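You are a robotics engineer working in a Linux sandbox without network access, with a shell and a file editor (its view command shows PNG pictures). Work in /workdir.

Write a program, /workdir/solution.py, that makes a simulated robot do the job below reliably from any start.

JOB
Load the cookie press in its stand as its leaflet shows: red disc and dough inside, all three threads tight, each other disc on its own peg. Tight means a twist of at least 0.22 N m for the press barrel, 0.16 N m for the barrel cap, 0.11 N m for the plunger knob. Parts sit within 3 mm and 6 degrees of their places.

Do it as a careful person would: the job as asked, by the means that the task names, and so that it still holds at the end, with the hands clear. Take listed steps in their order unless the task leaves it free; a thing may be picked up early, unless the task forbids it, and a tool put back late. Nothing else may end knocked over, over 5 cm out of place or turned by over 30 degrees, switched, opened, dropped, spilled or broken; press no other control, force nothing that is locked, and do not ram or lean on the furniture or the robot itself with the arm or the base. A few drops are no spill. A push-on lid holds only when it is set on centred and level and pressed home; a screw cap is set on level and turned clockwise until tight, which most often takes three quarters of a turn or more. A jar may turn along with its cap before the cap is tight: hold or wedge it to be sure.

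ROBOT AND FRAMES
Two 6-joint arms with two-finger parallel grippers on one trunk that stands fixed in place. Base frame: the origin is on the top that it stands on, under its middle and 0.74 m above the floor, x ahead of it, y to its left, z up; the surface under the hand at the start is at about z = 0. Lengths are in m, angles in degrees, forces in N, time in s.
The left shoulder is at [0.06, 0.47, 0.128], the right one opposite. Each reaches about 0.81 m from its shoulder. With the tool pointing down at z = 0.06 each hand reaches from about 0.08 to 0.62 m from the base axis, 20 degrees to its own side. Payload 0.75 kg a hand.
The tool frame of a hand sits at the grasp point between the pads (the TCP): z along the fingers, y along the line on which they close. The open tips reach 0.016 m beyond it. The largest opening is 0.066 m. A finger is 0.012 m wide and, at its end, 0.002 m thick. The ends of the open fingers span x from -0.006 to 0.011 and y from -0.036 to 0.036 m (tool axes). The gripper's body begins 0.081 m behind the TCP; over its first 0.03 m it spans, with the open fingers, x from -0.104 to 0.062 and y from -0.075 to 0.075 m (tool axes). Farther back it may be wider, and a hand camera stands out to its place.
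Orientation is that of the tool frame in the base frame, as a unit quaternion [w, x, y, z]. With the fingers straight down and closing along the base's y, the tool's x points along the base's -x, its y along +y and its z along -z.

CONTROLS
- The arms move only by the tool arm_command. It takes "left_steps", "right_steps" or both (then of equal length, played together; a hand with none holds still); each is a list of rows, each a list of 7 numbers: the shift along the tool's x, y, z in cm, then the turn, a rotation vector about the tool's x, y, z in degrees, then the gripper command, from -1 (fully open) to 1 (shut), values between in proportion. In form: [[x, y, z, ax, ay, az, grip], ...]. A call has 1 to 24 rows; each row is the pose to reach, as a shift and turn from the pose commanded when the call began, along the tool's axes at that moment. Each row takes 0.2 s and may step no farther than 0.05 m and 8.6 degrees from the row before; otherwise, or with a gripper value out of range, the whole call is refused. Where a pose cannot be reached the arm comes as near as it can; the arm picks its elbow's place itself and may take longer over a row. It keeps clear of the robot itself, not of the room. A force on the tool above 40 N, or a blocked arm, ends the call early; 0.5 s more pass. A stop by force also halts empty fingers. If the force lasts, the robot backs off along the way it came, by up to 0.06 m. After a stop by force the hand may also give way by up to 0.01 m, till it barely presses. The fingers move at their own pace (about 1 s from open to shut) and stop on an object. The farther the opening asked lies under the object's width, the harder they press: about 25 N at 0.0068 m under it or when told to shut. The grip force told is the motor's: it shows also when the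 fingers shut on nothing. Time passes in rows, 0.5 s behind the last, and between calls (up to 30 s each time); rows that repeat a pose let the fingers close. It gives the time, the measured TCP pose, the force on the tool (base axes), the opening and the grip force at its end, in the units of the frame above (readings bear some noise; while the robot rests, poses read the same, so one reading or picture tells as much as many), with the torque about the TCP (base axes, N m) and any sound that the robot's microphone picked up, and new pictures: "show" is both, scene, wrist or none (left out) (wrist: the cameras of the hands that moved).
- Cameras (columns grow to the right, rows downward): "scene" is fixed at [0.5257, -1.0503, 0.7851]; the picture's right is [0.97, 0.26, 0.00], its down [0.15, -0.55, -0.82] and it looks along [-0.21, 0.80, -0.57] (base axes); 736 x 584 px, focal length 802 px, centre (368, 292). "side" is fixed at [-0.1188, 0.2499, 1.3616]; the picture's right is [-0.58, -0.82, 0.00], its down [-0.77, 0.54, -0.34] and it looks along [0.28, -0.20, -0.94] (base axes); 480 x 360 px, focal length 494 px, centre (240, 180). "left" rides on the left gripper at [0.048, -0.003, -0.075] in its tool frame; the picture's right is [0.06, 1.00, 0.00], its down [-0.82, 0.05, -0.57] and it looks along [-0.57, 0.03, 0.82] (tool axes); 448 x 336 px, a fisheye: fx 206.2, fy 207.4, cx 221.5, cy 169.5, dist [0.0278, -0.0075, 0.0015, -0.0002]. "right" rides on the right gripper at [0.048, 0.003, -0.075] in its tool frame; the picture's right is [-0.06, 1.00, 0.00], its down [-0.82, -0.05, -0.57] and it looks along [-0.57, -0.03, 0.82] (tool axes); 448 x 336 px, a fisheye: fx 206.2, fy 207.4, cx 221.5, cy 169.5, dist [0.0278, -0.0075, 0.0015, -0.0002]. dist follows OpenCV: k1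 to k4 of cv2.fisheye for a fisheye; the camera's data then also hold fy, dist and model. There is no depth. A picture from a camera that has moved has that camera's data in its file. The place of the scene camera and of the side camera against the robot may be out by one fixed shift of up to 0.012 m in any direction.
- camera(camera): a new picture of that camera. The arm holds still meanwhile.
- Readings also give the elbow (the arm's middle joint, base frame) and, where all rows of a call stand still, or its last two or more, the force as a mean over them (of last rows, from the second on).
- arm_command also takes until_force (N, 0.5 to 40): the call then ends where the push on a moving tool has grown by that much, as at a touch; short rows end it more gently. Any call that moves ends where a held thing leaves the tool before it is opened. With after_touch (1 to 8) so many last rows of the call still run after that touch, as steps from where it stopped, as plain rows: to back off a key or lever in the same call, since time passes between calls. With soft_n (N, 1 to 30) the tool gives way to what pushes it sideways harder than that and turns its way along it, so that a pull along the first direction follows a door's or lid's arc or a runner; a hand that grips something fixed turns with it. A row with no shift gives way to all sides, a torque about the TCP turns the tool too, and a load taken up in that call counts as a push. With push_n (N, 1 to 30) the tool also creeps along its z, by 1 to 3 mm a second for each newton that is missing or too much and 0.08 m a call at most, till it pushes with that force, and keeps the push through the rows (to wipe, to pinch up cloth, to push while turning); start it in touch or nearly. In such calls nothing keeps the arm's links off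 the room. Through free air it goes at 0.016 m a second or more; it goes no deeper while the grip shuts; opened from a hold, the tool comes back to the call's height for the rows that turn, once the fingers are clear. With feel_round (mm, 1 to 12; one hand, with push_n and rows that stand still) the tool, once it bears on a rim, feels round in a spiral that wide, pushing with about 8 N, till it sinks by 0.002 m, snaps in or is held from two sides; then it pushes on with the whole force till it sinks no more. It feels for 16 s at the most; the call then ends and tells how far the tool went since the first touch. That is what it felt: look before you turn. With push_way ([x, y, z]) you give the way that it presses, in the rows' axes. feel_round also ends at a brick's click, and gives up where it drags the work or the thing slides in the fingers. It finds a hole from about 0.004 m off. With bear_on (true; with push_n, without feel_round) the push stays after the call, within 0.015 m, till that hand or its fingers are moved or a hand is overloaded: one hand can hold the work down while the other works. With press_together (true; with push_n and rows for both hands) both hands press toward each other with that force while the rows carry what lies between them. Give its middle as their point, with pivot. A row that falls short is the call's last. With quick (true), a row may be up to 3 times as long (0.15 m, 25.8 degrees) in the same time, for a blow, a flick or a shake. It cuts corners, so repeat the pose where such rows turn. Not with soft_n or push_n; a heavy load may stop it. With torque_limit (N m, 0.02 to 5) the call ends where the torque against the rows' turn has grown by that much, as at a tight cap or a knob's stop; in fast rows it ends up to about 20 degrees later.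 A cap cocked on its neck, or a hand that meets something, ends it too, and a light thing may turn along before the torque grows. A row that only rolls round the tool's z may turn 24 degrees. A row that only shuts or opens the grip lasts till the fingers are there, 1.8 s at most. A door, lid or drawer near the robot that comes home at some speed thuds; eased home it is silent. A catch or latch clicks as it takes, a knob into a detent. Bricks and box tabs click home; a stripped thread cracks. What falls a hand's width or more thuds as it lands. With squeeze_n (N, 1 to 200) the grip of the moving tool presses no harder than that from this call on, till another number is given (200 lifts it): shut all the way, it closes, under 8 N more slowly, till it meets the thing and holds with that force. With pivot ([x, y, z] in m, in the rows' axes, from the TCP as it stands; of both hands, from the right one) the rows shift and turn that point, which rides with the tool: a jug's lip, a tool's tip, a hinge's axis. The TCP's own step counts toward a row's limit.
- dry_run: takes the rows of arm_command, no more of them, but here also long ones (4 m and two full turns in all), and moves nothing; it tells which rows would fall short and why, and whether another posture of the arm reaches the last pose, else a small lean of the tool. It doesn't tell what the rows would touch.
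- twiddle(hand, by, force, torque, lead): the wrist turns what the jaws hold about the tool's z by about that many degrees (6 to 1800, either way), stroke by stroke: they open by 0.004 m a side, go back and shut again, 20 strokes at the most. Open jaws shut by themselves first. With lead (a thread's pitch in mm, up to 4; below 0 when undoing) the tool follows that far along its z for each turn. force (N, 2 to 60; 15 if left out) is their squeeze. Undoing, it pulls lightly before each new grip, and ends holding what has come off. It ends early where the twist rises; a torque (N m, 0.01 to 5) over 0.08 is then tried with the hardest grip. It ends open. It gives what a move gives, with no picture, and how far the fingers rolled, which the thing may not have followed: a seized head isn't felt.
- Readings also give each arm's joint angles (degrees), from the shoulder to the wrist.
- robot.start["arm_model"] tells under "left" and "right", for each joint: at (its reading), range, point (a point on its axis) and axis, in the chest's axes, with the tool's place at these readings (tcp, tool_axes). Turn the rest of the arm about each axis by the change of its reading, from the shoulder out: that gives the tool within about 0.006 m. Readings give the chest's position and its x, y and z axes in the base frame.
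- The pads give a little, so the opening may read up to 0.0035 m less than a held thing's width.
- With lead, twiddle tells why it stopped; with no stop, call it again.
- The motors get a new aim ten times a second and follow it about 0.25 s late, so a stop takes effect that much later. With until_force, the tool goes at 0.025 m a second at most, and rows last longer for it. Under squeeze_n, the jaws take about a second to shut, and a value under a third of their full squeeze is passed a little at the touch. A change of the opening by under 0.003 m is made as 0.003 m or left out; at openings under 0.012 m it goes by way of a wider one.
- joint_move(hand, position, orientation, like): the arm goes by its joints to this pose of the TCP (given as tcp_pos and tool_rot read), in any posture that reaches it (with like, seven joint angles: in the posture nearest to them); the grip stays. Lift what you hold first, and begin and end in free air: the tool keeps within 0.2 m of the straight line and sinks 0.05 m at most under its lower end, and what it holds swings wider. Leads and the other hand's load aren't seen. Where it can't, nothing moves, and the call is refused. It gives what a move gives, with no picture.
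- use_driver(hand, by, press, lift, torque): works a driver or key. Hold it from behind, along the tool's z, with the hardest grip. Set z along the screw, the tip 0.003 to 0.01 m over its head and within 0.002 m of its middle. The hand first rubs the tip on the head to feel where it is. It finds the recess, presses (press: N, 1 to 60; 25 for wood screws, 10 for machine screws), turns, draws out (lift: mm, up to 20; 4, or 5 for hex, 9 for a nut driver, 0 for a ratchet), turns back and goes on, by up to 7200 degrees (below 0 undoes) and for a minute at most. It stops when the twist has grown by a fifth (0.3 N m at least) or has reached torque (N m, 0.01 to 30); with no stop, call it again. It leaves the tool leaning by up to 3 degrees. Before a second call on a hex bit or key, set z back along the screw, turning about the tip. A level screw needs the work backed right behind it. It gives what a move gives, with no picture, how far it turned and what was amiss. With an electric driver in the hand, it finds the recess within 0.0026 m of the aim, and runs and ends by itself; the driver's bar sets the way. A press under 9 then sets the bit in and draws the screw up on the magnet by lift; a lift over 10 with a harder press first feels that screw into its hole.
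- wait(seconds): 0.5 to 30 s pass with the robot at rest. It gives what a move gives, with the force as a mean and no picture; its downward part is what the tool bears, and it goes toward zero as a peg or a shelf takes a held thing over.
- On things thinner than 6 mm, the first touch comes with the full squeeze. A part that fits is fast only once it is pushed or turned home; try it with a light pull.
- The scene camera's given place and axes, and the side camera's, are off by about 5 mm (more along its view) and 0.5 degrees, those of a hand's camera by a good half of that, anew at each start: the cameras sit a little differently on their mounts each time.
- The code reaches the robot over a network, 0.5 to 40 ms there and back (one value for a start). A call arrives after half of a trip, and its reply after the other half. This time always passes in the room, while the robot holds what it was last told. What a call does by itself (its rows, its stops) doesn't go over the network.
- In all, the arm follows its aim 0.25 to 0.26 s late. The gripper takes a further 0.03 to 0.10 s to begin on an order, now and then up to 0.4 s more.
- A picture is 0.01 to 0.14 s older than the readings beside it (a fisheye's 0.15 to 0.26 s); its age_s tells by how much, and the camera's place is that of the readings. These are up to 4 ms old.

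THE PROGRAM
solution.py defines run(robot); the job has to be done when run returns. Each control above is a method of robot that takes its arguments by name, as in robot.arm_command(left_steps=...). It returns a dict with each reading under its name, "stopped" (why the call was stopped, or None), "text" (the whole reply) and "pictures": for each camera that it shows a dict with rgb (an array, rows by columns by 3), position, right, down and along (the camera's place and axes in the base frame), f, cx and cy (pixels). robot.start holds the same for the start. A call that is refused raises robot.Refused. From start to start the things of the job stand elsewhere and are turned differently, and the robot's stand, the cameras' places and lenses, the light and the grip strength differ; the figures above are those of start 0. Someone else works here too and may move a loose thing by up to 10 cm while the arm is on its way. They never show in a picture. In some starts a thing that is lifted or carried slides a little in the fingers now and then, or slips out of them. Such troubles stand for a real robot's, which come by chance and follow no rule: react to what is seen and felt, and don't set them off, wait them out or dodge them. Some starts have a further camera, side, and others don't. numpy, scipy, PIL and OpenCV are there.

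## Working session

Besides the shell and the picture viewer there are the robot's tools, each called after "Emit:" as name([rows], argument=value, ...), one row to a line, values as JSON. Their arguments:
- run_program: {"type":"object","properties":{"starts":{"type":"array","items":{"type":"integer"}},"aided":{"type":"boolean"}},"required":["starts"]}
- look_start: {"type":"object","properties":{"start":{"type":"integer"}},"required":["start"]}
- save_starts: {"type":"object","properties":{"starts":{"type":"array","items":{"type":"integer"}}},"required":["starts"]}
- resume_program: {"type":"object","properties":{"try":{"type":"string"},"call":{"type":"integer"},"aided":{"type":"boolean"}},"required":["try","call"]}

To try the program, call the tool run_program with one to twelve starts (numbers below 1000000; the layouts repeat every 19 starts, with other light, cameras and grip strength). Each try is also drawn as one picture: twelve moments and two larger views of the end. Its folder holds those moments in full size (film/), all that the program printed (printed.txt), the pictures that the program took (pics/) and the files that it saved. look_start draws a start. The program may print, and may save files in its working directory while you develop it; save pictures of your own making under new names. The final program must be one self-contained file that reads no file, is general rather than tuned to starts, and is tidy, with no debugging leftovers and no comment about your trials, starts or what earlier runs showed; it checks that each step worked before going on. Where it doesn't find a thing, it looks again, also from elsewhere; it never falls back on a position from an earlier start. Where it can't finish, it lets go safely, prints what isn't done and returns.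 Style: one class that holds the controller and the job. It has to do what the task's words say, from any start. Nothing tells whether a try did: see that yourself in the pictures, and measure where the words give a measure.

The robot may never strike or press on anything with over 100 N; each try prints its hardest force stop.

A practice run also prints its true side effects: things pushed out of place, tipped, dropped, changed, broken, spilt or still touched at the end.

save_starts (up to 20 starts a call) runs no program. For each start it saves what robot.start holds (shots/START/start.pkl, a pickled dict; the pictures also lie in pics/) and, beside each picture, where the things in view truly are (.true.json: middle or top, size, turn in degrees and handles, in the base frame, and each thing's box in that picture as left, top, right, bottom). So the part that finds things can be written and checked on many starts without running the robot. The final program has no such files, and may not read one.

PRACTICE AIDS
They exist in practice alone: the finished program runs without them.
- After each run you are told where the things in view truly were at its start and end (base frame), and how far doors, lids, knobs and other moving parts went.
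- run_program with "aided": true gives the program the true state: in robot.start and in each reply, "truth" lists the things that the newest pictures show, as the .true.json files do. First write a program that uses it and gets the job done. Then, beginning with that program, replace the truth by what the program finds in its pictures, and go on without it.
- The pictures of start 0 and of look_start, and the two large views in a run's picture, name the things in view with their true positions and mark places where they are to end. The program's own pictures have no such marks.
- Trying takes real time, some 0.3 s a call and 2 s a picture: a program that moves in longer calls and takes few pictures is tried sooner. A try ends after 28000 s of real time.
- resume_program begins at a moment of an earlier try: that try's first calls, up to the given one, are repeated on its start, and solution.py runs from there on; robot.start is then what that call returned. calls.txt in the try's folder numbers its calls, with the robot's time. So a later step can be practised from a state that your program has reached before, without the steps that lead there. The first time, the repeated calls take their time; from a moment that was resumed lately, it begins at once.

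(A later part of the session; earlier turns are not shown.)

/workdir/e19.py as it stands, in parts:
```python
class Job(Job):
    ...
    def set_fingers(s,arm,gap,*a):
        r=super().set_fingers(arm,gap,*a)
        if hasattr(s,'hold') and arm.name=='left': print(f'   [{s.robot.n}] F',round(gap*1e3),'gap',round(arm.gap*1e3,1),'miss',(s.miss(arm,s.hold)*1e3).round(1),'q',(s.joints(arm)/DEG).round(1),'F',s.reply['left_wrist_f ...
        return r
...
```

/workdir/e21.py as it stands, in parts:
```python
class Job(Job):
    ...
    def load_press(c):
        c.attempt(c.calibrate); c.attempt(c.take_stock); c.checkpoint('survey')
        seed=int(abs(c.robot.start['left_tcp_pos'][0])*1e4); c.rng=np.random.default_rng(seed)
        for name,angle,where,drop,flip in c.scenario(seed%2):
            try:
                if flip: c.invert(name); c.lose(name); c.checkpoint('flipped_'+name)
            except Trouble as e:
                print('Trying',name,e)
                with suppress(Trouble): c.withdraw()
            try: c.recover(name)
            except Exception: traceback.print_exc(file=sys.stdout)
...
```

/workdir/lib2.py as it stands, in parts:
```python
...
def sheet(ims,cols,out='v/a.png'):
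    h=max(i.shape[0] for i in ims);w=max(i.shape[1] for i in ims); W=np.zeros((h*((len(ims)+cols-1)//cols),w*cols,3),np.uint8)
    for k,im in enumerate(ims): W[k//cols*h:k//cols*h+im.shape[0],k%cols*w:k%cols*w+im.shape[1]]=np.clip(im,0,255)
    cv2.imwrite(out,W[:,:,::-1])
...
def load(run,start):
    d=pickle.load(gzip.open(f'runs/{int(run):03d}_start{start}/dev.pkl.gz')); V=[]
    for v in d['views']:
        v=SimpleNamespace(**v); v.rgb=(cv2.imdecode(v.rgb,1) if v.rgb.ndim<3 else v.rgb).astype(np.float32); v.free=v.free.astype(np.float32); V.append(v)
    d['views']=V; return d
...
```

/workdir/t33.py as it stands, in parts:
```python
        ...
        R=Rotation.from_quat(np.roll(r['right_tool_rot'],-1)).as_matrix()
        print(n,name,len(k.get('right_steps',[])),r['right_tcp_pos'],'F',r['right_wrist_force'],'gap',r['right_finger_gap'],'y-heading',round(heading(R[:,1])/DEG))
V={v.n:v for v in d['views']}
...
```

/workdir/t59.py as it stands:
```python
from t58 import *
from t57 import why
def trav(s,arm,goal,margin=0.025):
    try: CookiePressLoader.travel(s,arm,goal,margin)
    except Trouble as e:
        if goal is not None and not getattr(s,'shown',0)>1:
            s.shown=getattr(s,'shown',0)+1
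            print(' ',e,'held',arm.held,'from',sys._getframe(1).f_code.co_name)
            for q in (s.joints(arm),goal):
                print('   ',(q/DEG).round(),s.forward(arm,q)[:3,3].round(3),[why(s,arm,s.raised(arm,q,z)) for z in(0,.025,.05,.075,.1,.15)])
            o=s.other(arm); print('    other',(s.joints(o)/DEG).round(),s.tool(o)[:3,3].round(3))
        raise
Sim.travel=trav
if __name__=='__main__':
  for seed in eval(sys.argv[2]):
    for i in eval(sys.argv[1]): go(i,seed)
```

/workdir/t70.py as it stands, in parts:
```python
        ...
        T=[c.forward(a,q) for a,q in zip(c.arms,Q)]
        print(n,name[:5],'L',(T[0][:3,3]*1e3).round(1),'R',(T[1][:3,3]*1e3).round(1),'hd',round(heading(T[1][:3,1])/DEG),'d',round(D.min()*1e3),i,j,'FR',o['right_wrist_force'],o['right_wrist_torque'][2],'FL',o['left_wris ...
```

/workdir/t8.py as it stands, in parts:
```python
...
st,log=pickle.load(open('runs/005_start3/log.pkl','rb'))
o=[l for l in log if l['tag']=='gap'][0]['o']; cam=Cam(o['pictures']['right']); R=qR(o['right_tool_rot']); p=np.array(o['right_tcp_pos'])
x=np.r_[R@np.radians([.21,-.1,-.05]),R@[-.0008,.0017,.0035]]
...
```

Emit:
run_program(starts=[158,168,167,1099,1019], aided=true)

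```text
start 158: the program ran to its end; ended at 2355 s after 1858 calls; force stops 0; side effects: none; picture: runs/105_start158/film.png
truly, at the start (base frame, m): press stand middle [0.321, -0.058, 0.028], turned 16.0 degrees; nose ring middle [0.04, 0.137, 0.01], turned 18.0 degrees; blue disc middle [0.088, -0.23, 0.016], turned -97.0 degrees; red disc middle [0.161, -0.239, 0.016], turned -97.0 degrees; green disc middle [0.235, -0.248, 0.016], turned -97.0 degrees; yellow disc middle [0.308, -0.256, 0.016], turned -97.0 degrees; chilled dough log middle [0.241, 0.235, 0.034], turned -85.0 degrees; press plunger middle [0.418, 0.242, 0.045], turned -28.0 degrees; press barrel middle [0.222, 0.378, 0.026], turned -125.0 degrees; barrel cap middle [0.381, 0.114, 0.009], turned -34.0 degrees; plunger knob middle [0.113, -0.035, 0.016], turned -75.0 degrees; white saucer middle [0.241, 0.235, 0.007], turned -85.0 degrees; ribbed drainer middle [0.198, -0.243, 0.007], turned -97.0 degrees; press leaflet middle [0.576, -0.017, 0.133], turned -90.0 degrees
truly, at the end (base frame, m): press stand middle [0.324, -0.053, 0.028], turned 15.0 degrees; nose ring middle [0.258, -0.071, 0.032], turned -35.0 degrees; blue disc middle [0.329, -0.018, 0.041], turned -52.0 degrees; red disc middle [0.258, -0.072, 0.028], turned -87.0 degrees; green disc middle [0.346, -0.08, 0.041], turned -170.0 degrees; yellow disc middle [0.398, -0.035, 0.041], turned -80.0 degrees; chilled dough log middle [0.258, -0.073, 0.061], turned -109.0 degrees; press plunger middle [0.257, -0.071, 0.136], turned 97.0 degrees; press barrel middle [0.258, -0.071, 0.081], turned -118.0 degrees; barrel cap middle [0.258, -0.071, 0.128], turned 89.0 degrees; plunger knob middle [0.257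, -0.071, 0.185], turned 52.0 degrees; cake pillar middle [0.307, -0.58, 0.05], turned -90.0 degrees; sugar bee middle [0.255, -0.58, 0.038], turned 0.0 degrees; sugar bee middle [0.203, -0.58, 0.038], turned 0.0 degrees; cake pillar middle [0.307, -0.635, 0.05], turned -90.0 degrees; sugar bee middle [0.255, -0.635, 0.038], turned 0.0 degrees
Trying again: the stand does not keep its place.
Trying again: the barrel's thread did not catch, so its other end goes down.
Trying again: the stand does not keep its place.
Trying again: the stand does not keep its place.
The cookie press is loaded.
  TRUTH ring [-0.4 -0.3] z22 t0 y-35 | red [-0.7 -1.3] z25 t0 y-87 | barrel [-0.4 -0.3] z31 t0 y-118 | dough [-0.9 -2.2] z31 t0 y-109 | plunger [-1.4 -0. ] z91 t0 y97 | cap [-0.4 -0.3] z119 t0 y89 | knob [-1.4 -0. ] z169 t0 y52 | blue [1.9 0.5] z38 t0 y-52 | green [2.3 0.2] z38 t0 y-170 | yellow [ 0.1 -1.8] z38 t0 y-80
real 2987 calls 1855 t 2355.4

start 168: the program ran to its end; ended at 2945 s after 2156 calls; force stops 1, the hardest at 50 N; side effects: none; picture: runs/105_start168/film.png
truly, at the start (base frame, m): press stand middle [0.21, -0.078, 0.028], turned 27.0 degrees; nose ring middle [0.162, 0.102, 0.01], turned 164.0 degrees; blue disc middle [0.124, -0.266, 0.016], turned -94.0 degrees; red disc middle [0.198, -0.271, 0.016], turned -94.0 degrees; green disc middle [0.271, -0.277, 0.016], turned -94.0 degrees; yellow disc middle [0.345, -0.282, 0.016], turned -94.0 degrees; chilled dough log middle [0.244, 0.25, 0.034], turned -110.0 degrees; press plunger middle [0.378, 0.404, 0.045], turned -1.0 degrees; press barrel middle [0.095, 0.29, 0.026], turned -85.0 degrees; barrel cap middle [0.391, 0.117, 0.009], turned 7.0 degrees; plunger knob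 middle [0.383, -0.092, 0.016], turned 168.0 degrees; white saucer middle [0.244, 0.25, 0.007], turned -110.0 degrees; press leaflet middle [0.572, -0.018, 0.133], turned -92.0 degrees; ribbed drainer middle [0.235, -0.274, 0.007], turned -94.0 degrees; cake pillar middle [0.307, -0.53, 0.05], turned -90.0 degrees; sugar bee middle [0.255, -0.53, 0.038], turned 0.0 degrees
truly, at the end (base frame, m): press stand middle [0.211, -0.079, 0.028], turned 27.0 degrees; nose ring middle [0.15, -0.11, 0.032], turned 145.0 degrees; blue disc middle [0.124, -0.266, 0.016], turned -94.0 degrees; red disc middle [0.15, -0.11, 0.028], turned -49.0 degrees; green disc middle [0.271, -0.277, 0.016], turned -94.0 degrees; yellow disc middle [0.345, -0.282, 0.016], turned -94.0 degrees; chilled dough log middle [0.074, 0.011, 0.022], turned -154.0 degrees; press plunger middle [0.15, -0.11, 0.076], turned -64.0 degrees; press barrel middle [0.15, -0.11, 0.081], turned -89.0 degrees; barrel cap middle [0.391, 0.117, 0.009], turned 7.0 degrees; plunger knob middle [0.383, -0.092, 0.016], turned 168.0 degrees; cake pillar middle [0.307, -0.53, 0.05], turned -90.0 degrees; sugar bee middle [0.255, -0.53, 0.038], turned 0.0 degrees; sugar bee middle [0.203, -0.53, 0.038], turned 0.0 degrees; cake pillar middle [0.307, -0.585, 0.05], turned -90.0 degrees; sugar bee middle [0.255, -0.585, 0.038], turned 0.0 degrees
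Trying again: the plunger part does not sit in its place.
Trying again: the plunger part could not be picked up.
Trying again: the plunger part could not be picked up.
Trying again: the plunger part is not to be seen.
Trying again: the plunger part could not be picked up.
Trying again: the plunger part is not to be seen.
Trying again: the plunger part could not be picked up.
Giving up: the plunger part could not be picked up.
Not done: put the plunger part, put the cap part, screw the cap part, put the knob part, screw the knob part, put the blue part, put the green part, p
  TRUTH ring [-0.4  0.1] z22 t0 y145 | red [-0.4  0.1] z25 t0 y-49 | barrel [-0.4  0.1] z31 t0 y-89 | dough [-13.2 142.4] z-8 t90 y-154
real 2914 calls 2153 t 2944.7

start 167: the program ran to its end; ended at 1507 s after 1129 calls; force stops 0; side effects: none; picture: runs/105_start167/film.png
truly, at the start (base frame, m): press stand middle [0.206, -0.07, 0.028], turned -90.0 degrees; nose ring middle [0.335, -0.163, 0.01], turned -145.0 degrees; blue disc middle [0.02, -0.279, 0.016], turned -104.0 degrees; red disc middle [0.091, -0.297, 0.016], turned -104.0 degrees; green disc middle [0.163, -0.314, 0.016], turned -104.0 degrees; yellow disc middle [0.235, -0.332, 0.016], turned -104.0 degrees; chilled dough log middle [0.116, 0.228, 0.034], turned -88.0 degrees; press plunger middle [0.068, 0.101, 0.045], turned -39.0 degrees; press barrel middle [0.251, 0.124, 0.026], turned 123.0 degrees; barrel cap middle [0.388, 0.33, 0.009], turned 131.0 degrees; plunger knob middle [0.096, -0.068, 0.016], turned -101.0 degrees; press leaflet middle [0.534, -0.03, 0.133], turned -90.0 degrees; cake pillar middle [0.257, -0.58, 0.05], turned -90.0 degrees; honeycomb plate middle [0.36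, -0.635, 0.037], turned -90.0 degrees; cake pillar middle [0.257, -0.635, 0.05], turned -90.0 degrees; sugar bee middle [0.205, -0.58, 0.038], turned 0.0 degrees
truly, at the end (base frame, m): press stand middle [0.206, -0.072, 0.028], turned -90.0 degrees; nose ring middle [0.205, -0.004, 0.032], turned -133.0 degrees; blue disc middle [0.238, -0.084, 0.041], turned 92.0 degrees; red disc middle [0.206, -0.005, 0.028], turned -178.0 degrees; green disc middle [0.174, -0.083, 0.041], turned 91.0 degrees; yellow disc middle [0.206, -0.147, 0.041], turned -59.0 degrees; chilled dough log middle [0.207, -0.006, 0.061], turned -97.0 degrees; press plunger middle [0.205, -0.005, 0.136], turned 139.0 degrees; press barrel middle [0.205, -0.004, 0.081], turned -87.0 degrees; barrel cap middle [0.205, -0.004, 0.128], turned -105.0 degrees; plunger knob middle [0.205, -0.005, 0.185], turned 4.0 degrees; cake pillar middle [0.257, -0.58, 0.05], turned -90.0 degrees; sugar bee middle [0.205, -0.58, 0.038], turned 0.0 degrees; sugar bee middle [0.153, -0.58, 0.038], turned 0.0 degrees; cake pillar middle [0.257, -0.635, 0.05], turned -90.0 degrees; ribbed drainer middle [0.127, -0.305, 0.007], turned -104.0 degrees
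Trying again: the barrel's thread did not catch, so its other end goes down.
The cookie press is loaded.
  TRUTH ring [ 0. -1.] z22 t0 y-133 | red [1. 0.] z25 t0 y-178 | barrel [ 0. -1.] z31 t0 y-87 | dough [2. 1.] z31 t0 y-97 | plunger [ 1. -1.] z91 t0 y139 | cap [ 0. -1.] z119 t0 y-105 | knob [ 1. -1.] z169 t0 y4 | blue [0. 0.] z38 t0 y92 | green [-1.  0.] z38 t0 y91 | yellow [-1.  0.] z38 t0 y-59
real 1883 calls 1126 t 1507.2

start 1099: the program ran to its end; ended at 621 s after 634 calls; force stops 0; side effects: none; picture: runs/105_start1099/film.png
truly, at the start (base frame, m): press stand middle [0.21, -0.078, 0.028], turned 27.0 degrees; nose ring middle [0.162, 0.102, 0.01], turned 164.0 degrees; blue disc middle [0.124, -0.266, 0.016], turned -94.0 degrees; red disc middle [0.198, -0.271, 0.016], turned -94.0 degrees; green disc middle [0.272, -0.277, 0.016], turned -94.0 degrees; yellow disc middle [0.345, -0.282, 0.016], turned -94.0 degrees; chilled dough log middle [0.243, 0.25, 0.034], turned -110.0 degrees; press plunger middle [0.378, 0.404, 0.045], turned -1.0 degrees; press barrel middle [0.095, 0.29, 0.026], turned -85.0 degrees; barrel cap middle [0.391, 0.117, 0.009], turned 7.0 degrees; plunger knob middle [0.383, -0.092, 0.016], turned 169.0 degrees; ribbed drainer middle [0.235, -0.274, 0.007], turned -94.0 degrees; press leaflet middle [0.572, -0.017, 0.133], turned -91.0 degrees; white saucer middle [0.243, 0.25, 0.007], turned -110.0 degrees; cake pillar middle [0.307, -0.53, 0.05], turned -90.0 degrees; sugar bee middle [0.255, -0.53, 0.038], turned 0.0 degrees
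truly, at the end (base frame, m): press stand middle [0.21, -0.078, 0.028], turned 27.0 degrees; nose ring middle [0.162, 0.102, 0.01], turned 164.0 degrees; blue disc middle [0.124, -0.266, 0.016], turned -94.0 degrees; red disc middle [0.198, -0.271, 0.016], turned -94.0 degrees; green disc middle [0.272, -0.277, 0.016], turned -94.0 degrees; yellow disc middle [0.345, -0.282, 0.016], turned -94.0 degrees; chilled dough log middle [0.243, 0.25, 0.034], turned -110.0 degrees; press plunger middle [0.378, 0.404, 0.045], turned -1.0 degrees; press barrel middle [0.095, 0.29, 0.026], turned -85.0 degrees; barrel cap middle [0.391, 0.117, 0.009], turned 7.0 degrees; plunger knob middle [0.383, -0.092, 0.016], turned 169.0 degrees; cake pillar middle [0.307, -0.53, 0.05], turned -90.0 degrees; sugar bee middle [0.255, -0.53, 0.038], turned 0.0 degrees; sugar bee middle [0.203, -0.53, 0.038], turned 0.0 degrees; cake pillar middle [0.307, -0.585, 0.05], turned -90.0 degrees; sugar bee middle [0.255, -0.585, 0.038], turned 0.0 degrees
Trying again: the stand is not to be seen.
Trying again: the stand is not to be seen.
Trying again: the stand is not to be seen.
Trying again: the stand is not to be seen.
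Trying again: the stand is not to be seen.
Trying again: the stand is not to be seen.
Trying again: the stand is not to be seen.
Giving up: the stand is not to be seen.
Not done: put the ring part, put the red part, put the barrel part, screw the barrel part, put the dough part, put the plunger part, put the cap part,
  TRUTH 
real 465 calls 634 t 621.3

start 1019: the program ran to its end; ended at 1397 s after 1058 calls; force stops 0; side effects: none; picture: runs/105_start1019/film.png
truly, at the start (base frame, m): press stand middle [0.254, -0.075, 0.028], turned 151.0 degrees; nose ring middle [0.208, 0.136, 0.01], turned 82.0 degrees; blue disc middle [0.192, -0.282, 0.016], turned -92.0 degrees; red disc middle [0.266, -0.284, 0.016], turned -92.0 degrees; green disc middle [0.34, -0.287, 0.016], turned -92.0 degrees; yellow disc middle [0.414, -0.289, 0.016], turned -92.0 degrees; chilled dough log middle [0.331, 0.341, 0.034], turned -61.0 degrees; press plunger middle [0.469, -0.084, 0.045], turned 41.0 degrees; press barrel middle [0.433, 0.135, 0.026], turned -3.0 degrees; barrel cap middle [0.295, 0.17, 0.009], turned 104.0 degrees; plunger knob middle [0.459, 0.299, 0.016], turned 31.0 degrees; ribbed drainer middle [0.303, -0.285, 0.007], turned -92.0 degrees; white saucer middle [0.331, 0.341, 0.007], turned -61.0 degrees; press leaflet middle [0.634, 0.02, 0.133], turned -90.0 degrees; cake pillar middle [0.357, -0.53, 0.05], turned -90.0 degrees; sugar bee middle [0.305, -0.53, 0.038], turned 0.0 degrees
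truly, at the end (base frame, m): press stand middle [0.256, -0.078, 0.028], turned 150.0 degrees; nose ring middle [0.315, -0.113, 0.032], turned 55.0 degrees; blue disc middle [0.229, -0.1, 0.041], turned 86.0 degrees; red disc middle [0.315, -0.114, 0.028], turned -79.0 degrees; green disc middle [0.261, -0.043, 0.041], turned -33.0 degrees; yellow disc middle [0.19, -0.04, 0.041], turned -3.0 degrees; chilled dough log middle [0.313, -0.115, 0.061], turned 99.0 degrees; press plunger middle [0.314, -0.113, 0.136], turned -150.0 degrees; press barrel middle [0.315, -0.113, 0.081], turned -92.0 degrees; barrel cap middle [0.315, -0.113, 0.128], turned -98.0 degrees; plunger knob middle [0.314, -0.113, 0.185], turned -8.0 degrees; sugar bee middle [0.253, -0.53, 0.038], turned 0.0 degrees; sugar bee middle [0.305, -0.53, 0.038], turned 0.0 degrees; cake pillar middle [0.357, -0.53, 0.05], turned -90.0 degrees; sugar bee middle [0.253, -0.585, 0.038], turned 0.0 degrees; sugar bee middle [0.305, -0.585, 0.038], turned 0.0 degrees
The cookie press is loaded.
  TRUTH ring [-0.6  0.8] z22 t0 y55 | red [-1.1  1.7] z25 t0 y-79 | barrel [-0.6  0.8] z31 t0 y-92 | dough [0.1 3.5] z31 t0 y99 | plunger [0.3 1.3] z91 t0 y-150 | cap [-0.6  0.8] z119 t0 y-98 | knob [0.3 1.3] z169 t0 y-8 | blue [0.4 0.6] z38 t0 y86 | green [ 1.2 -0.8] z38 t0 y-33 | yellow [0.2 0.1] z38 t0 y-3
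real 1702 calls 1055 t 1396.6
```

```bash
cd /workdir && awk '/plan dough/{f=1} f' runs/105_start168/log.txt | head -70 | cut -c1-260; grep -n STOP runs/105_start*/log.txt | cut -c1-260
```

```text
 plan dough 1.71 left lean 30
   [411] sight dough 1.00/75 1.00/75 err [ 1.8 -0.1  0.2] tilt 0.0
   [414] sight dough 0.99/78 0.99/78 err [1.7 0.  0.5] tilt 0.0
   [418] grasp dough True gap 39.1
   [420] held dough 0.99/78 1.00/61 change [-0.3 -0.5  0.2] 0.2 err [ 2.1 -0.5  1. ] foot 61.0 tilt 0.1 0 F [0.1, 0.4, -3.2]
   [425] stand True 0.95/62 0.95/62 err [-2.9 -0.3 -0.3] -0.9
   [425] sight barrel 0.81/48 0.81/48 err [-2.7 -0.7 -0.3] tilt 0.2
   [431] held dough 0.81/48 0.94/61 change [-0.3 -0.3  0.3] 0.5 err [-3.9  0.2  1. ] foot 143.0 tilt 0.6 0 F [1.3, -5.0, -0.1]
   [431] moved? False 0.88/66 [-0.6  0.3  0.1]
   [437] held dough 0.88/66 0.89/62 change [ 0.3 -0.1 -0. ] 0.3 err [-3.5  0.3  0.2] foot 115.2 tilt 0.4 0 F [0.8, -0.3, 0.4]
   FOOT dough 115.5 true [0.114, 0.175] tilt 0 rel [  0.  -1. 113.] ring 0.022 0
   [444] stand True 0.79/158 0.59/167 err [-1.9 -0.4  0.3] -1.3
   [444] sight barrel 0.75/76 0.74/76 err [-1.8 -0.6  0.3] tilt 0.1
   [447 arm_command t=565.2] stops so far: 1, the hardest at 50 N | stopped in row 7 (right hand): the force on the tool passed its limit at 50 N (the readings are from after the stop); the commanded pose is now the measured one
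   [447] STOP right stopped in row 7 (right hand): the force on the tool passed its limit at 50 N (the readings are from after the stop); the commanded pose is now the measured one ['insert', 'release_dough', '__enter__', 'reaching_in', '__enter__', 'reaching_
   HOLDER trouble the right arm was stopped: stopped in row 7 (right hand): the force on the tool passed its limit at 50 N (the readings are from after the stop); the commanded pose is now the measured one
   [448 arm_command t=566.5] stops so far: 1, the hardest at 50 N
   [449 arm_command t=568.9] stops so far: 1, the hardest at 50 N
   [450 joint_move t=571.3] stops so far: 1, the hardest at 50 N
   [451 arm_command t=573.4] stops so far: 1, the hardest at 50 N
   [452 wait t=574.5] stops so far: 1, the hardest at 50 N
   [453] stand True 0.76/157 0.58/166 err [-2.6 -0.7  0.4] -1.3
   [453] sight barrel 0.82/76 0.82/76 err [-2.6  0.3 -0.2] tilt 0.7
   [454 arm_command t=576.6] stops so far: 1, the hardest at 50 N
REFUSED joint_move it found no way there; nothing moved {'position': [0.029, -0.138, 0.421], 'like': [107.563, -41.219, 0.0, 135.546, 47.983, -28.636, -3.947]}
   [455 joint_move t=578.5] stops so far: 1, the hardest at 50 N
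REFUSED joint_move it found no way there; nothing moved {'position': [0.029, -0.138, 0.421], 'like': [107.563, -41.219, 0.0, 135.546, 47.983, -28.636, -3.947]}
   [456 joint_move t=579.8] stops so far: 1, the hardest at 50 N
   [457 joint_move t=581.0] stops so far: 1, the hardest at 50 N
   [458 arm_command t=584.0] stops so far: 1, the hardest at 50 N
   [459 arm_command t=585.5] stops so far: 1, the hardest at 50 N
   [460 arm_command t=587.3] stops so far: 1, the hardest at 50 N
   [461 arm_command t=589.0] stops so far: 1, the hardest at 50 N
   [462 arm_command t=590.8] stops so far: 1, the hardest at 50 N
   [463 arm_command t=593.4] stops so far: 1, the hardest at 50 N
   [463] HOLDER miss [-0.4 -0.5 -0.6]
   [464 arm_command t=594.9] stops so far: 1, the hardest at 50 N
   DROP holder gap 0.0512 F [0.2, 0.8, -0.3] 4.7  TRUTH barrel [0.9 0.5] z31 t1 y-88 | dough [4.5 0.9] z81 t4 y-115
   [466 arm_command t=601.1] stops so far: 1, the hardest at 50 N
   [467 arm_command t=602.6] stops so far: 1, the hardest at 50 N
   [468 arm_command t=604.2] stops so far: 1, the hardest at 50 N
  TRUTH barrel [1.4 1.4] z31 t2 y-88 | dough [5.9 3.6] z110 t8 y-121
   [470 arm_command t=605.8] stops so far: 1, the hardest at 50 N
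   [471 arm_command t=608.0] stops so far: 1, the hardest at 50 N
   [472 arm_command t=609.5] stops so far: 1, the hardest at 50 N
   [473 joint_move t=610.7] stops so far: 1, the hardest at 50 N
   [474 arm_command t=612.1] stops so far: 1, the hardest at 50 N
   [475 wait t=613.1] stops so far: 1, the hardest at 50 N
   [476] stand True 0.86/141 0.86/141 err [-2.7  0.1 -0.1] -0.2
   [476] seated? dough True dough [16.1 52.3] z90 t11 y-120
   [477 arm_command t=615.2] stops so far: 1, the hardest at 50 N
   [478 joint_move t=618.0] stops so far: 1, the hardest at 50 N
   [479 arm_command t=619.1] stops so far: 1, the hardest at 50 N
   [480 wait t=620.2] stops so far: 1, the hardest at 50 N
   [481] stand True 0.79/88 0.44/98 err [-3.   0.2  0.3] -0.6
   [481] seated? barrel True 0.93/72[-0.2  0.6  0.1]t0.1 0.92/72[-1.7 -0.2  3.3]t1.4
   REVIEW ['ring', 'red', 'barrel', 'dough']
  TRUTH ring [0.9 0.5] z22 t0 y146 | red [ 0.5 -0.4] z25 t0 y-48 | barrel [0.9 0.5] z31 t0 y-88 | dough [16.1 52.3] z88 t11 y-120
== checkpoint dough call 482 t=620.2
 plan plunger 1.28 left lean 30
   [483 joint_move t=621.8] stops so far: 1, the hardest at 50 N
   [484 joint_move t=623.1] stops so far: 1, the hardest at 50 N
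   [485 arm_command t=624.9] stops so far: 1, the hardest at 50 N
   [486 joint_move t=626.4] stops so far: 1, the hardest at 50 N
   [487 joint_move t=627.8] stops so far: 1, the hardest at 50 N
   [488 arm_command t=629.5] stops so far: 1, the hardest at 50 N
   [489 wait t=630.6] stops so far: 1, the hardest at 50 N
   [490] sight plunger 0.20/77 0.87/84 err [ 6.1 -3.2 -0.2] tilt 0.0
   [491 arm_command t=632.4] stops so far: 1, the hardest at 50 N
   [492 wait t=633.5] stops so far: 1, the hardest at 50 N
runs/105_start158/log.txt:82:   [345] STOP left out of reach ['advance', 'put', 'put', 'insert', 'enter', 'enter', 'ease', 'follow'] [-0.4, 0.7, 0.1]
runs/105_start168/log.txt:101:   [447] STOP right stopped in row 7 (right hand): the force on the tool passed its limit at 50 N (the readings are from after the stop); the commanded pose is now the measured one ['insert', 'release_dough', '__enter__', 'reachin
```

```bash
cd /workdir && grep -n STOP runs/105_start168/log.txt | cut -c150-700; python3 - <<'E'
from lib2 import *
d=load(105,168); L=d['log']; print(type(L[0]),len(L[0]))
for x in L[432:480]:
    r=x[3]
    if r and 'left_tcp_pos' in r: print(x[0],x[1],'L',r['left_tcp_pos'],r['left_finger_gap'],r['left_gripper_force'],r['left_wrist_force'],'R',r['right_tcp_pos'],r['right_wrist_force'],r['right_joint angles'])
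V=[v for v in d['views'] if 430<=v.n<=482]
ims=[]
for v in V:
    im=np.ascontiguousarray(np.clip(v.rgb,0,255).astype(np.uint8)); cv2.putText(im,f'{v.n} {v.arm}',(4,18),0,.6,(255,255,0),2); ims.append(im)
import os
for f in sorted(glob.glob('runs/105_start168/pics/4[3-8]?_scene.png')): 
    im=np.ascontiguousarray(cv2.resize(cv2.imread(f)[:,:,::-1],(448,336),interpolation=cv2.INTER_AREA)); cv2.putText(im,os.path.basename(f),(4,18),0,.6,(255,255,0),2); ims.append(im)
sheet(ims,4)
E
```

```text
manded pose is now the measured one ['insert', 'release_dough', '__enter__', 'reaching_in', '__enter__', 'reaching_in', 'travel', 'follow'] [0.1, -0.3, -2.3]
<class 'tuple'> 4
433 arm_command L [0.1582, -0.0991, 0.1975] 0.0391 2.7 [0.5, -4.8, 0.4] R [0.2846, -0.4059, 0.2702] [0.1, -0.7, -0.3] [14.8, -24.1, 0.0, 105.7, 1.4, 97.0, 0.3]
434 arm_command L [0.1564, -0.0986, 0.1964] 0.0391 2.6 [0.5, -5.0, 0.8] R [0.2846, -0.4059, 0.2702] [-0.2, -0.9, 0.4] [14.8, -24.1, 0.0, 105.7, 1.4, 97.0, 0.3]
435 arm_command L [0.1568, -0.0996, 0.1758] 0.0391 3.1 [0.0, -0.3, 0.1] R [0.2846, -0.4059, 0.2702] [-1.1, 0.7, 0.1] [14.8, -24.0, 0.0, 105.7, 1.4, 97.0, 0.3]
436 wait L [0.1568, -0.0995, 0.1754] 0.0391 2.0 [0.8, -0.3, 0.4] R [0.2846, -0.4059, 0.2702] [-1.2, -0.2, -0.3] [14.8, -24.0, 0.0, 105.7, 1.4, 97.1, 0.3]
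439 arm_command L [0.1565, -0.0999, 0.1541] 0.0391 2.5 [0.0, -0.1, 0.3] R [0.2846, -0.4059, 0.2702] [-0.3, 0.4, -0.7] [14.7, -24.0, 0.0, 105.7, 1.4, 97.1, 0.3]
440 arm_command L [0.1567, -0.0998, 0.1535] 0.0391 2.3 [0.2, 0.6, -0.9] R [0.2846, -0.4059, 0.2702] [-0.6, -0.3, -0.3] [14.7, -24.0, 0.0, 105.7, 1.4, 97.1, 0.3]
441 joint_move L [0.1567, -0.0997, 0.153] 0.0391 2.6 [0.3, 0.0, 0.0] R [0.2287, -0.2928, 0.2528] [1.4, 0.2, 1.0] [45.6, -32.5, 0.0, 116.5, 1.0, 79.4, 0.7]
442 joint_move L [0.1566, -0.0996, 0.1525] 0.0391 2.7 [0.7, 0.6, 0.9] R [0.1168, -0.2227, 0.2421] [-0.2, 1.2, 1.1] [76.1, -40.7, 0.0, 127.2, 1.4, 61.9, 0.0]
443 wait L [0.1567, -0.0995, 0.1522] 0.0391 2.7 [0.3, -0.1, -0.1] R [0.1166, -0.2227, 0.2419] [1.2, 1.6, 0.7] [76.1, -40.7, 0.0, 127.3, 1.4, 61.9, 0.0]
445 arm_command L [0.1565, -0.0995, 0.1517] 0.0391 1.7 [0.3, 0.0, -1.0] R [0.1155, -0.2217, 0.2518] [0.6, -0.7, -1.4] [76.4, -40.4, 0.0, 125.3, 1.4, 63.5, 0.1]
446 joint_move L [0.1566, -0.0994, 0.1513] 0.0391 3.0 [0.9, -0.8, 0.5] R [0.1466, -0.1418, 0.2548] [0.9, -0.6, 0.5] [75.3, -38.2, 0.0, 143.9, -1.1, 3.1, 2.4]
447 arm_command L [0.1583, -0.095, 0.1437] 0.0375 5.0 [-0.5, 1.2, 0.7] R [0.1488, -0.141, 0.1596] [0.1, -0.3, -2.3] [74.8, -22.6, 0.0, 158.6, -0.3, -30.6, 3.9]
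448 arm_command L [0.1579, -0.0945, 0.1441] 0.0372 4.3 [-0.1, 0.5, -0.5] R [0.1489, -0.1408, 0.1601] [0.2, 0.1, -2.3] [74.8, -22.7, 0.0, 158.5, -0.3, -30.5, 3.9]
449 arm_command L [0.1583, -0.0944, 0.1438] 0.0369 3.6 [-0.4, 1.7, -0.6] R [0.1507, -0.1381, 0.18] [-0.3, -1.5, -2.7] [74.8, -26.2, 0.0, 156.1, 0.4, -25.0, 3.7]
450 joint_move L [0.1582, -0.0944, 0.1437] 0.0369 3.9 [-1.0, 0.3, -0.4] R [0.1166, -0.2236, 0.2146] [0.6, 0.0, -1.7] [76.1, -40.9, 0.0, 132.6, 1.5, 56.8, -0.1]
451 arm_command L [0.1582, -0.0945, 0.1437] 0.0369 3.5 [-0.8, 0.4, -0.9] R [0.1251, -0.1958, 0.2139] [0.8, -2.3, -1.3] [76.2, -34.6, 0.0, 129.3, 0.8, 53.9, 0.6]
452 wait L [0.1582, -0.0945, 0.1437] 0.0369 4.1 [0.5, -0.3, 0.0] R [0.1251, -0.1956, 0.2142] [-0.1, -1.5, -0.3] [76.2, -34.6, 0.0, 129.2, 0.8, 53.9, 0.6]
454 arm_command L [0.1582, -0.0946, 0.1437] 0.0369 3.8 [-1.3, 0.8, -0.8] R [0.1233, -0.1969, 0.3533] [-0.2, -0.7, -2.1] [76.4, -31.2, 0.0, 100.1, 0.8, 79.5, 0.5]
455 joint_move L [0.1582, -0.0946, 0.1437] 0.0369 4.1 [-0.1, 0.3, -0.5] R [0.0127, -0.1135, 0.3963] [-0.1, 1.9, 1.2] [91.8, -36.1, 0.0, 117.8, 24.6, 25.8, -2.1]
456 joint_move L [0.1583, -0.0946, 0.1437] 0.0369 4.2 [-0.4, 0.4, -0.7] R [0.0029, -0.1152, 0.4185] [-0.9, 0.7, 1.6] [99.6, -38.5, 0.0, 126.8, 34.2, -1.2, -0.9]
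457 joint_move L [0.1583, -0.0946, 0.1437] 0.0369 3.8 [-0.3, 0.3, -0.4] R [0.0286, -0.1344, 0.4165] [-0.2, 2.5, 1.8] [107.2, -40.7, 0.0, 135.5, 47.7, -27.9, -3.8]
458 arm_command L [0.1583, -0.0947, 0.1437] 0.0372 4.1 [0.1, -0.1, -0.3] R [0.1126, -0.1534, 0.1052] [0.4, -0.9, 1.0] [107.7, 9.3, 0.0, 162.5, 47.9, -80.9, -4.0]
459 arm_command L [0.1583, -0.0947, 0.1437] 0.0372 3.7 [-0.5, 0.2, -0.5] R [0.1284, -0.153, 0.1018] [0.1, 0.6, 1.9] [102.1, 10.5, 0.0, 162.9, 42.6, -81.5, -3.8]
460 arm_command L [0.1583, -0.0947, 0.1437] 0.0372 4.0 [-0.8, 0.1, 0.6] R [0.1296, -0.1542, 0.1014] [0.4, -1.9, 1.1] [102.1, 10.4, 0.0, 163.1, 42.9, -81.4, -4.0]
461 arm_command L [0.1582, -0.0947, 0.1437] 0.0372 4.2 [0.4, -0.8, 0.5] R [0.1278, -0.1546, 0.1011] [0.6, -1.4, 2.4] [102.7, 10.4, 0.0, 163.1, 43.3, -81.4, -3.7]
462 arm_command L [0.1582, -0.0948, 0.1437] 0.0372 3.9 [-0.9, 0.3, 0.2] R [0.1292, -0.1543, 0.1016] [0.0, -2.2, 1.8] [102.0, 10.1, 0.0, 163.2, 42.5, -81.2, -3.5]
463 arm_command L [0.1582, -0.0948, 0.1437] 0.0372 3.5 [-0.2, -0.9, 0.1] R [0.1489, -0.1182, 0.0936] [-0.8, -1.6, 1.0] [93.6, 14.2, 0.0, 156.5, 34.4, -78.2, -4.6]
464 arm_command L [0.1582, -0.0948, 0.1436] 0.0372 4.7 [0.2, 0.8, -0.3] R [0.149, -0.1171, 0.0929] [-0.3, -3.5, 1.9] [93.5, 14.6, 0.0, 156.2, 34.4, -78.3, -4.6]
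466 arm_command L [0.1587, -0.0951, 0.1432] 0.0381 0.1 [-0.3, -1.9, 3.1] R [0.1491, -0.1168, 0.0929] [-0.2, -3.8, 1.7] [93.5, 14.5, 0.0, 156.2, 34.5, -78.1, -4.7]
467 arm_command L [0.1585, -0.0948, 0.1432] 0.0369 5.3 [0.5, -0.5, -0.3] R [0.149, -0.1166, 0.093] [-0.6, -3.0, 0.3] [93.5, 14.5, 0.0, 156.1, 34.5, -78.1, -4.9]
468 arm_command L [0.156, -0.0901, 0.1749] 0.0369 4.7 [-0.5, -0.5, -2.6] R [0.149, -0.1161, 0.0932] [0.5, -2.5, -0.5] [93.5, 14.5, 0.0, 156.1, 34.5, -78.0, -5.1]
470 arm_command L [0.1561, -0.0902, 0.176] 0.0369 5.1 [0.4, -0.2, -2.3] R [0.1488, -0.1153, 0.0933] [0.1, 0.0, -1.8] [93.1, 14.5, 0.0, 156.1, 33.5, -78.0, -5.1]
471 arm_command L [0.1562, -0.0906, 0.1771] 0.0369 4.4 [0.1, -1.1, -2.4] R [0.1219, -0.1694, 0.1046] [-0.2, 2.6, -1.5] [106.6, 8.2, 0.0, 165.7, 47.1, -82.0, -3.7]
472 arm_command L [0.1563, -0.087, 0.2044] 0.0369 4.4 [-0.7, 3.6, -2.6] R [0.122, -0.1697, 0.1047] [-0.7, 1.5, -3.1] [106.6, 8.2, 0.0, 165.8, 47.2, -82.0, -3.7]
473 joint_move L [0.1453, -0.0406, 0.2073] 0.0369 4.8 [1.2, -3.9, -0.3] R [0.122, -0.1698, 0.1047] [0.7, 1.8, -2.1] [106.6, 8.2, 0.0, 165.8, 47.2, -82.0, -3.7]
474 arm_command L [0.1461, -0.0408, 0.1571] 0.0369 4.5 [-0.3, -0.5, 0.5] R [0.1221, -0.1701, 0.1047] [0.5, 1.6, -3.2] [106.6, 8.2, 0.0, 165.8, 47.2, -82.0, -3.7]
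475 wait L [0.1462, -0.0407, 0.1568] 0.0369 4.7 [-0.2, -0.6, 0.8] R [0.1222, -0.1703, 0.1048] [0.3, 1.3, -1.9] [106.6, 8.1, 0.0, 165.9, 47.2, -82.0, -3.7]
477 arm_command L [0.146, -0.0405, 0.1563] 0.0369 4.9 [0.3, 0.0, -0.7] R [0.0794, -0.1373, 0.2296] [-0.7, 0.6, -2.4] [107.4, -25.9, 0.0, 156.4, 48.3, -52.2, -3.7]
478 joint_move L [0.146, -0.0403, 0.1556] 0.0369 4.8 [-1.7, -0.2, -1.0] R [0.1309, -0.1676, 0.214] [-0.4, -0.3, -0.7] [76.1, -28.6, 0.0, 125.4, 1.4, 51.8, 0.4]
479 arm_command L [0.146, -0.0402, 0.1553] 0.0369 4.4 [-0.4, -0.3, 0.2] R [0.1309, -0.1665, 0.1822] [0.2, 0.5, 1.8] [76.6, -27.3, 0.0, 130.6, 0.6, 45.2, 1.1]
480 wait L [0.146, -0.0402, 0.1551] 0.0369 4.3 [0.4, -0.1, 0.1] R [0.1309, -0.1665, 0.1818] [0.8, -0.1, 1.8] [76.6, -27.2, 0.0, 130.7, 0.6, 45.1, 1.1]
```

View /workdir/v/a.png

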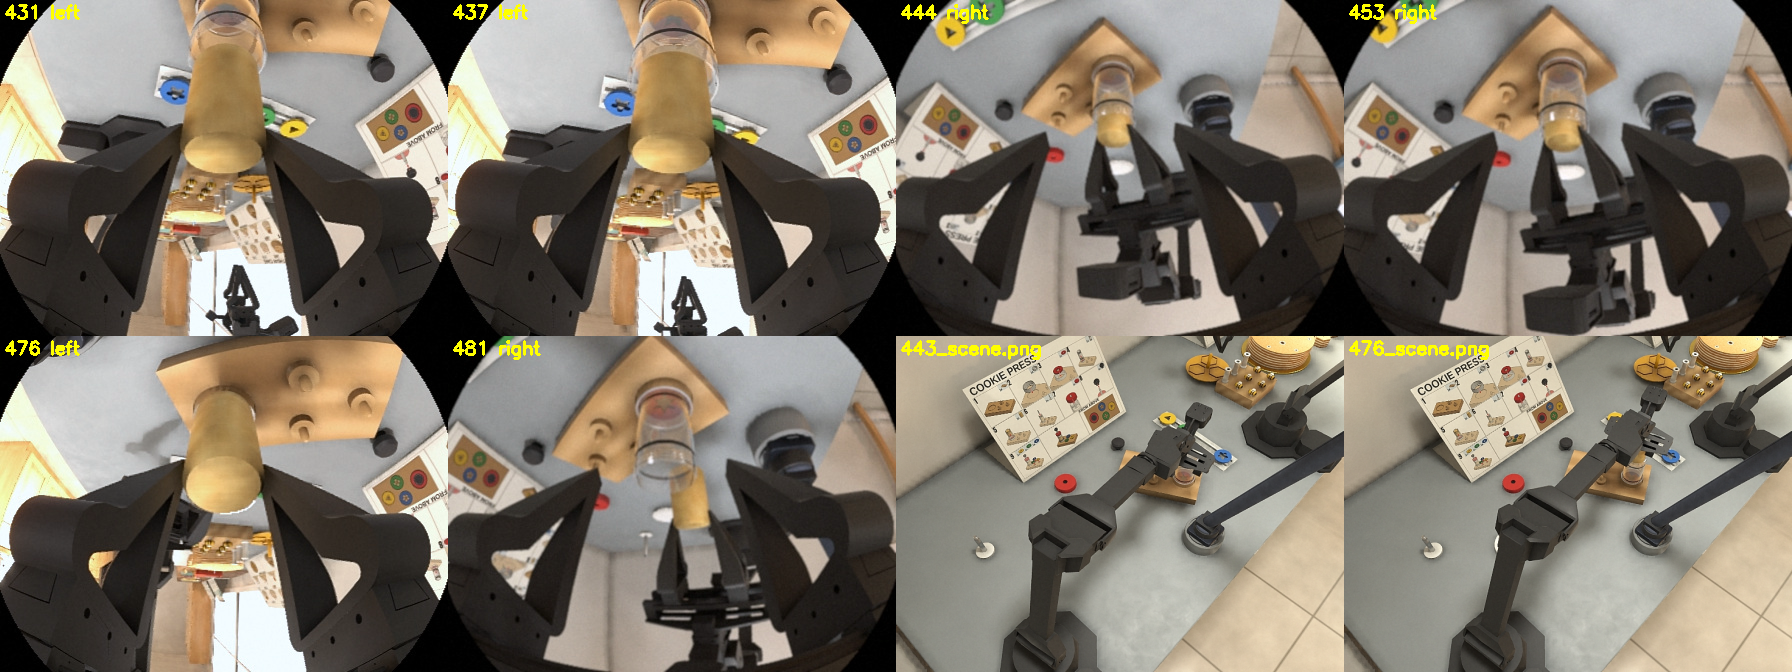

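```bash
cd /workdir && cat t98.py | cut -c1-260; echo ------; cat t100.py | cut -c1-260; ls runs/105_start168; sed -n 1,62p devbase.py | cut -c1-240
```

```text
# rehearsal with noise
from t59 import *
import t58
def noisy():
    def setq(s,arm,q):
        arm.read=np.array(q)-arm.offsets+s.rng.normal(0,.04*DEG,6); arm.aim=arm.read
        if arm.held: s.places[arm.held]=s.tool(arm)@arm.grasp
    def sight_held(s,arm):
        first=getattr(arm,'seen',None) is not arm.taken; arm.seen=arm.taken; k=1 if first else .3
        if not first and sys._getframe(1).f_code.co_name=='enter' and 'tool' in sys._getframe(1).f_locals: return
        arm.grasp=pose(PAD)@pose(s.rng.normal(0,.0015*k,3)*(1,0,1),turn_y(s.rng.normal(0,(1 if arm.held=='barrel' else 2.5)*k*DEG)))@pose(-PAD)@arm.grasp; s.places[arm.held]=s.tool(arm)@arm.grasp
    def track_stand(s,v):
        if not any(a.held for a in s.arms) or v.arm.held: s.move_stand(on_table(*s.rng.normal(0,.001,2))@s.stand)
        return True
    rd=Sim.release_dough; rl=Sim.release
    def release(s,arm):
        if arm.held=='dough' and sys._getframe(1).f_code.co_name=='release_dough' and length(s.tool(s.other(arm))[:3,3]-s.tool(arm)[:3,3])>.12: print('   NO STEADYING',len(sys._getframe(1).f_locals['holds']))
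        rl(s,arm)
    sf=Sim.set_fingers
    def set_fingers(s,arm,gap,squeeze=200):
        if gap>0: arm.gap=gap; return
        f=sys._getframe(1).f_locals; n=f.get('name','cap')
        if f.get('holder') is arm: n=THREADS[n].base
        arm.gap=PARTS[n].width-0.001
    Sim.setq,Sim.sight_held,Sim.track_stand,Sim.release,Sim.set_fingers=setq,sight_held,track_stand,release,set_fingers
noisy()
mk=t58.make
def make(i,seed):
    c=mk(i,seed if seed>=100 else 0); c.rng=np.random.default_rng(seed*100+i); D=on_table(*c.rng.normal(0,.005,2))
    c.stand=D@c.stand; c.leaflet=on_table(*c.rng.normal(0,.003,2))@D@c.leaflet; c.places={n:D@F for n,F in c.places.items()}
    return c
t58.make=make
if __name__=='__main__':
  for seed in eval(sys.argv[2]):
    for i in eval(sys.argv[1]): go(i,seed)
------
# rehearsal up to the dough only
from t98 import *
import t58
def go2(i,seed):
    c=t58.make(i,seed)
    for a in c.arms: a.calibrated=True
    for n in ('ring','red','barrel'):
        c.places[n]=c.home(n,.031 if n=='barrel' else PARTS[n].seat); c.placed.append(n)
    c.tight.append('barrel'); c.withdraw()
    print(i,seed,c.home('ring',0)[:2,3].round(2),flush=True)
    try: c.advance()
    except Trouble as e: print('   TROUBLE',e)
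for seed in eval(sys.argv[2]):
    for i in eval(sys.argv[1]): go2(i,seed)
calls.txt
ck_barrel.pkl
ck_barrel_tight.pkl
ck_cal.pkl
ck_dough.pkl
ck_red.pkl
ck_ring.pkl
ck_survey.pkl
dev.pkl.gz
film
film.png
log.txt
pics
printed.txt
solution.py
import pickle, time, traceback, copy, sys
np.set_printoptions(suppress=True, linewidth=200, precision=2)
class Spy:
    """logs calls"""
    def __init__(s, robot):
        s._r=robot; s.start=robot.start; s.Refused=robot.Refused; s.n=0; s.log=[]; s.truth={}
        for t in robot.start.get('truth') or []: s.truth[t['name']]=t
    def __getattr__(s, name):
        f=getattr(s._r,name)
        def g(**k):
            try: o=f(**k)
            except s.Refused as e:
                print('REFUSED',name,e,{a:np.round(b,3).tolist() for a,b in k.items() if a in('position','like')}); raise
            s.n+=1
            for t in o.get('truth') or []: s.truth[t['name']]=t
            s.log.append((s.n,name,k,{a:b for a,b in o.items() if a not in('pictures','truth')}))
            extra=[l for l in o['text'].split('\n') if not l.startswith(('t:','left_','right_','chest','taken')) and 'joints allow' not in l]
            if extra and name!='dry_run': print(f'   [{s.n} {name} t={o.get("t")}]',' | '.join(extra)[:400])
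            return o
        return g
class Dev(CookiePressLoader):
    def __init__(s, robot):
        s.views=[]
        super().__init__(Spy(robot))
    def note(s,reply):
        s.reply=reply; super().note(reply)
    def look(s, arm, *a, **k):
        v=super().look(arm,*a,**k); v.n=s.robot.n; v.held=arm.held; v.grasp=arm.grasp; v.gap=arm.gap
        d=dict(vars(v)); d['arm']=arm.name; d['rgb']=cv2.imencode('.jpg',np.clip(v.rgb,0,255).round().astype(np.uint8),[cv2.IMWRITE_JPEG_QUALITY,94,cv2.IMWRITE_JPEG_SAMPLING_FACTOR,cv2.IMWRITE_JPEG_SAMPLING_FACTOR_444])[1]; d['free']=v.free
        s.views.append(d)
        return v
    def dump(s):
        import gzip
        with gzip.open('dev.pkl.gz','wb',compresslevel=1) as f: pickle.dump(dict(views=s.views,log=s.robot.log,start={k:v for k,v in s.robot.start.items() if k!='pictures'},arms=s.arms),f)
    def checkpoint(s,tag):
        d={k:v for k,v in vars(s).items() if k not in('robot','views')}
        for a in s.arms: a.view=None
        pickle.dump((d,s.robot.n,s.robot.truth),open(f'ck_{tag}.pkl','wb')); print(f'== checkpoint {tag} call {s.robot.n} t={s.reply["t"]}')
    @classmethod
    def restore(cls,robot,path):
        s=cls.__new__(cls); d,n,truth=pickle.load(open(path,'rb')); vars(s).update(d); s.robot=Spy(robot); s.robot.n=n; s.robot.truth=truth; s.views=[]
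        return s
    NAMES=dict(stand='press stand',ring='nose ring',barrel='press barrel',dough='chilled dough log',plunger='press plunger',cap='barrel cap',knob='plunger knob',leaflet='press leaflet',red='red disc',blue='blue disc',green='green disc',yell
    def true(s,name): return s.robot.truth.get(s.NAMES[name])
    def true_frame(s,name):
        t=s.true(name)
        if t is None: return None
        R=turn_z(t['yaw']*DEG)@turn_y(t['tilt']*DEG) if t['tilt']>45 else turn_z(t['yaw']*DEG)
        return pose(np.array(t['centre'])-R[:,2]*PARTS[name].height/2,R)
    def cheat(s):
        for n in PARTS:
            f=s.true_frame(n)
            if f is not None: s.places[n]=f
        t=s.true('leaflet')
        if t: s.leaflet=on_table(t['centre'][0],t['centre'][1],(t['yaw']+90)*DEG)@on_table(-0.0965,0)
    def tell(s,*names,cam='scene'):
        s.robot.camera(camera=cam)
        for n in names:
            t=s.true(n); print('   truth',n,{k:v for k,v in t.items() if k not in('name','box','size')})
    def say(s,arm,tag=''):
        r=s.reply; T=s.tool(arm)
        print(f'{tag} [{s.robot.n}] t={r["t"]} tcp {(T[:3,3]*1000).round(1)} z-axis {(T[:2,2]/DEG).round(1)} F {r[arm.name+"_wrist_force"]} M {r[arm.name+"_wrist_torque"]} gap {arm.gap*1000:.1f} gf {r[arm.name+"_gripper_force"]} stop {r["st
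```

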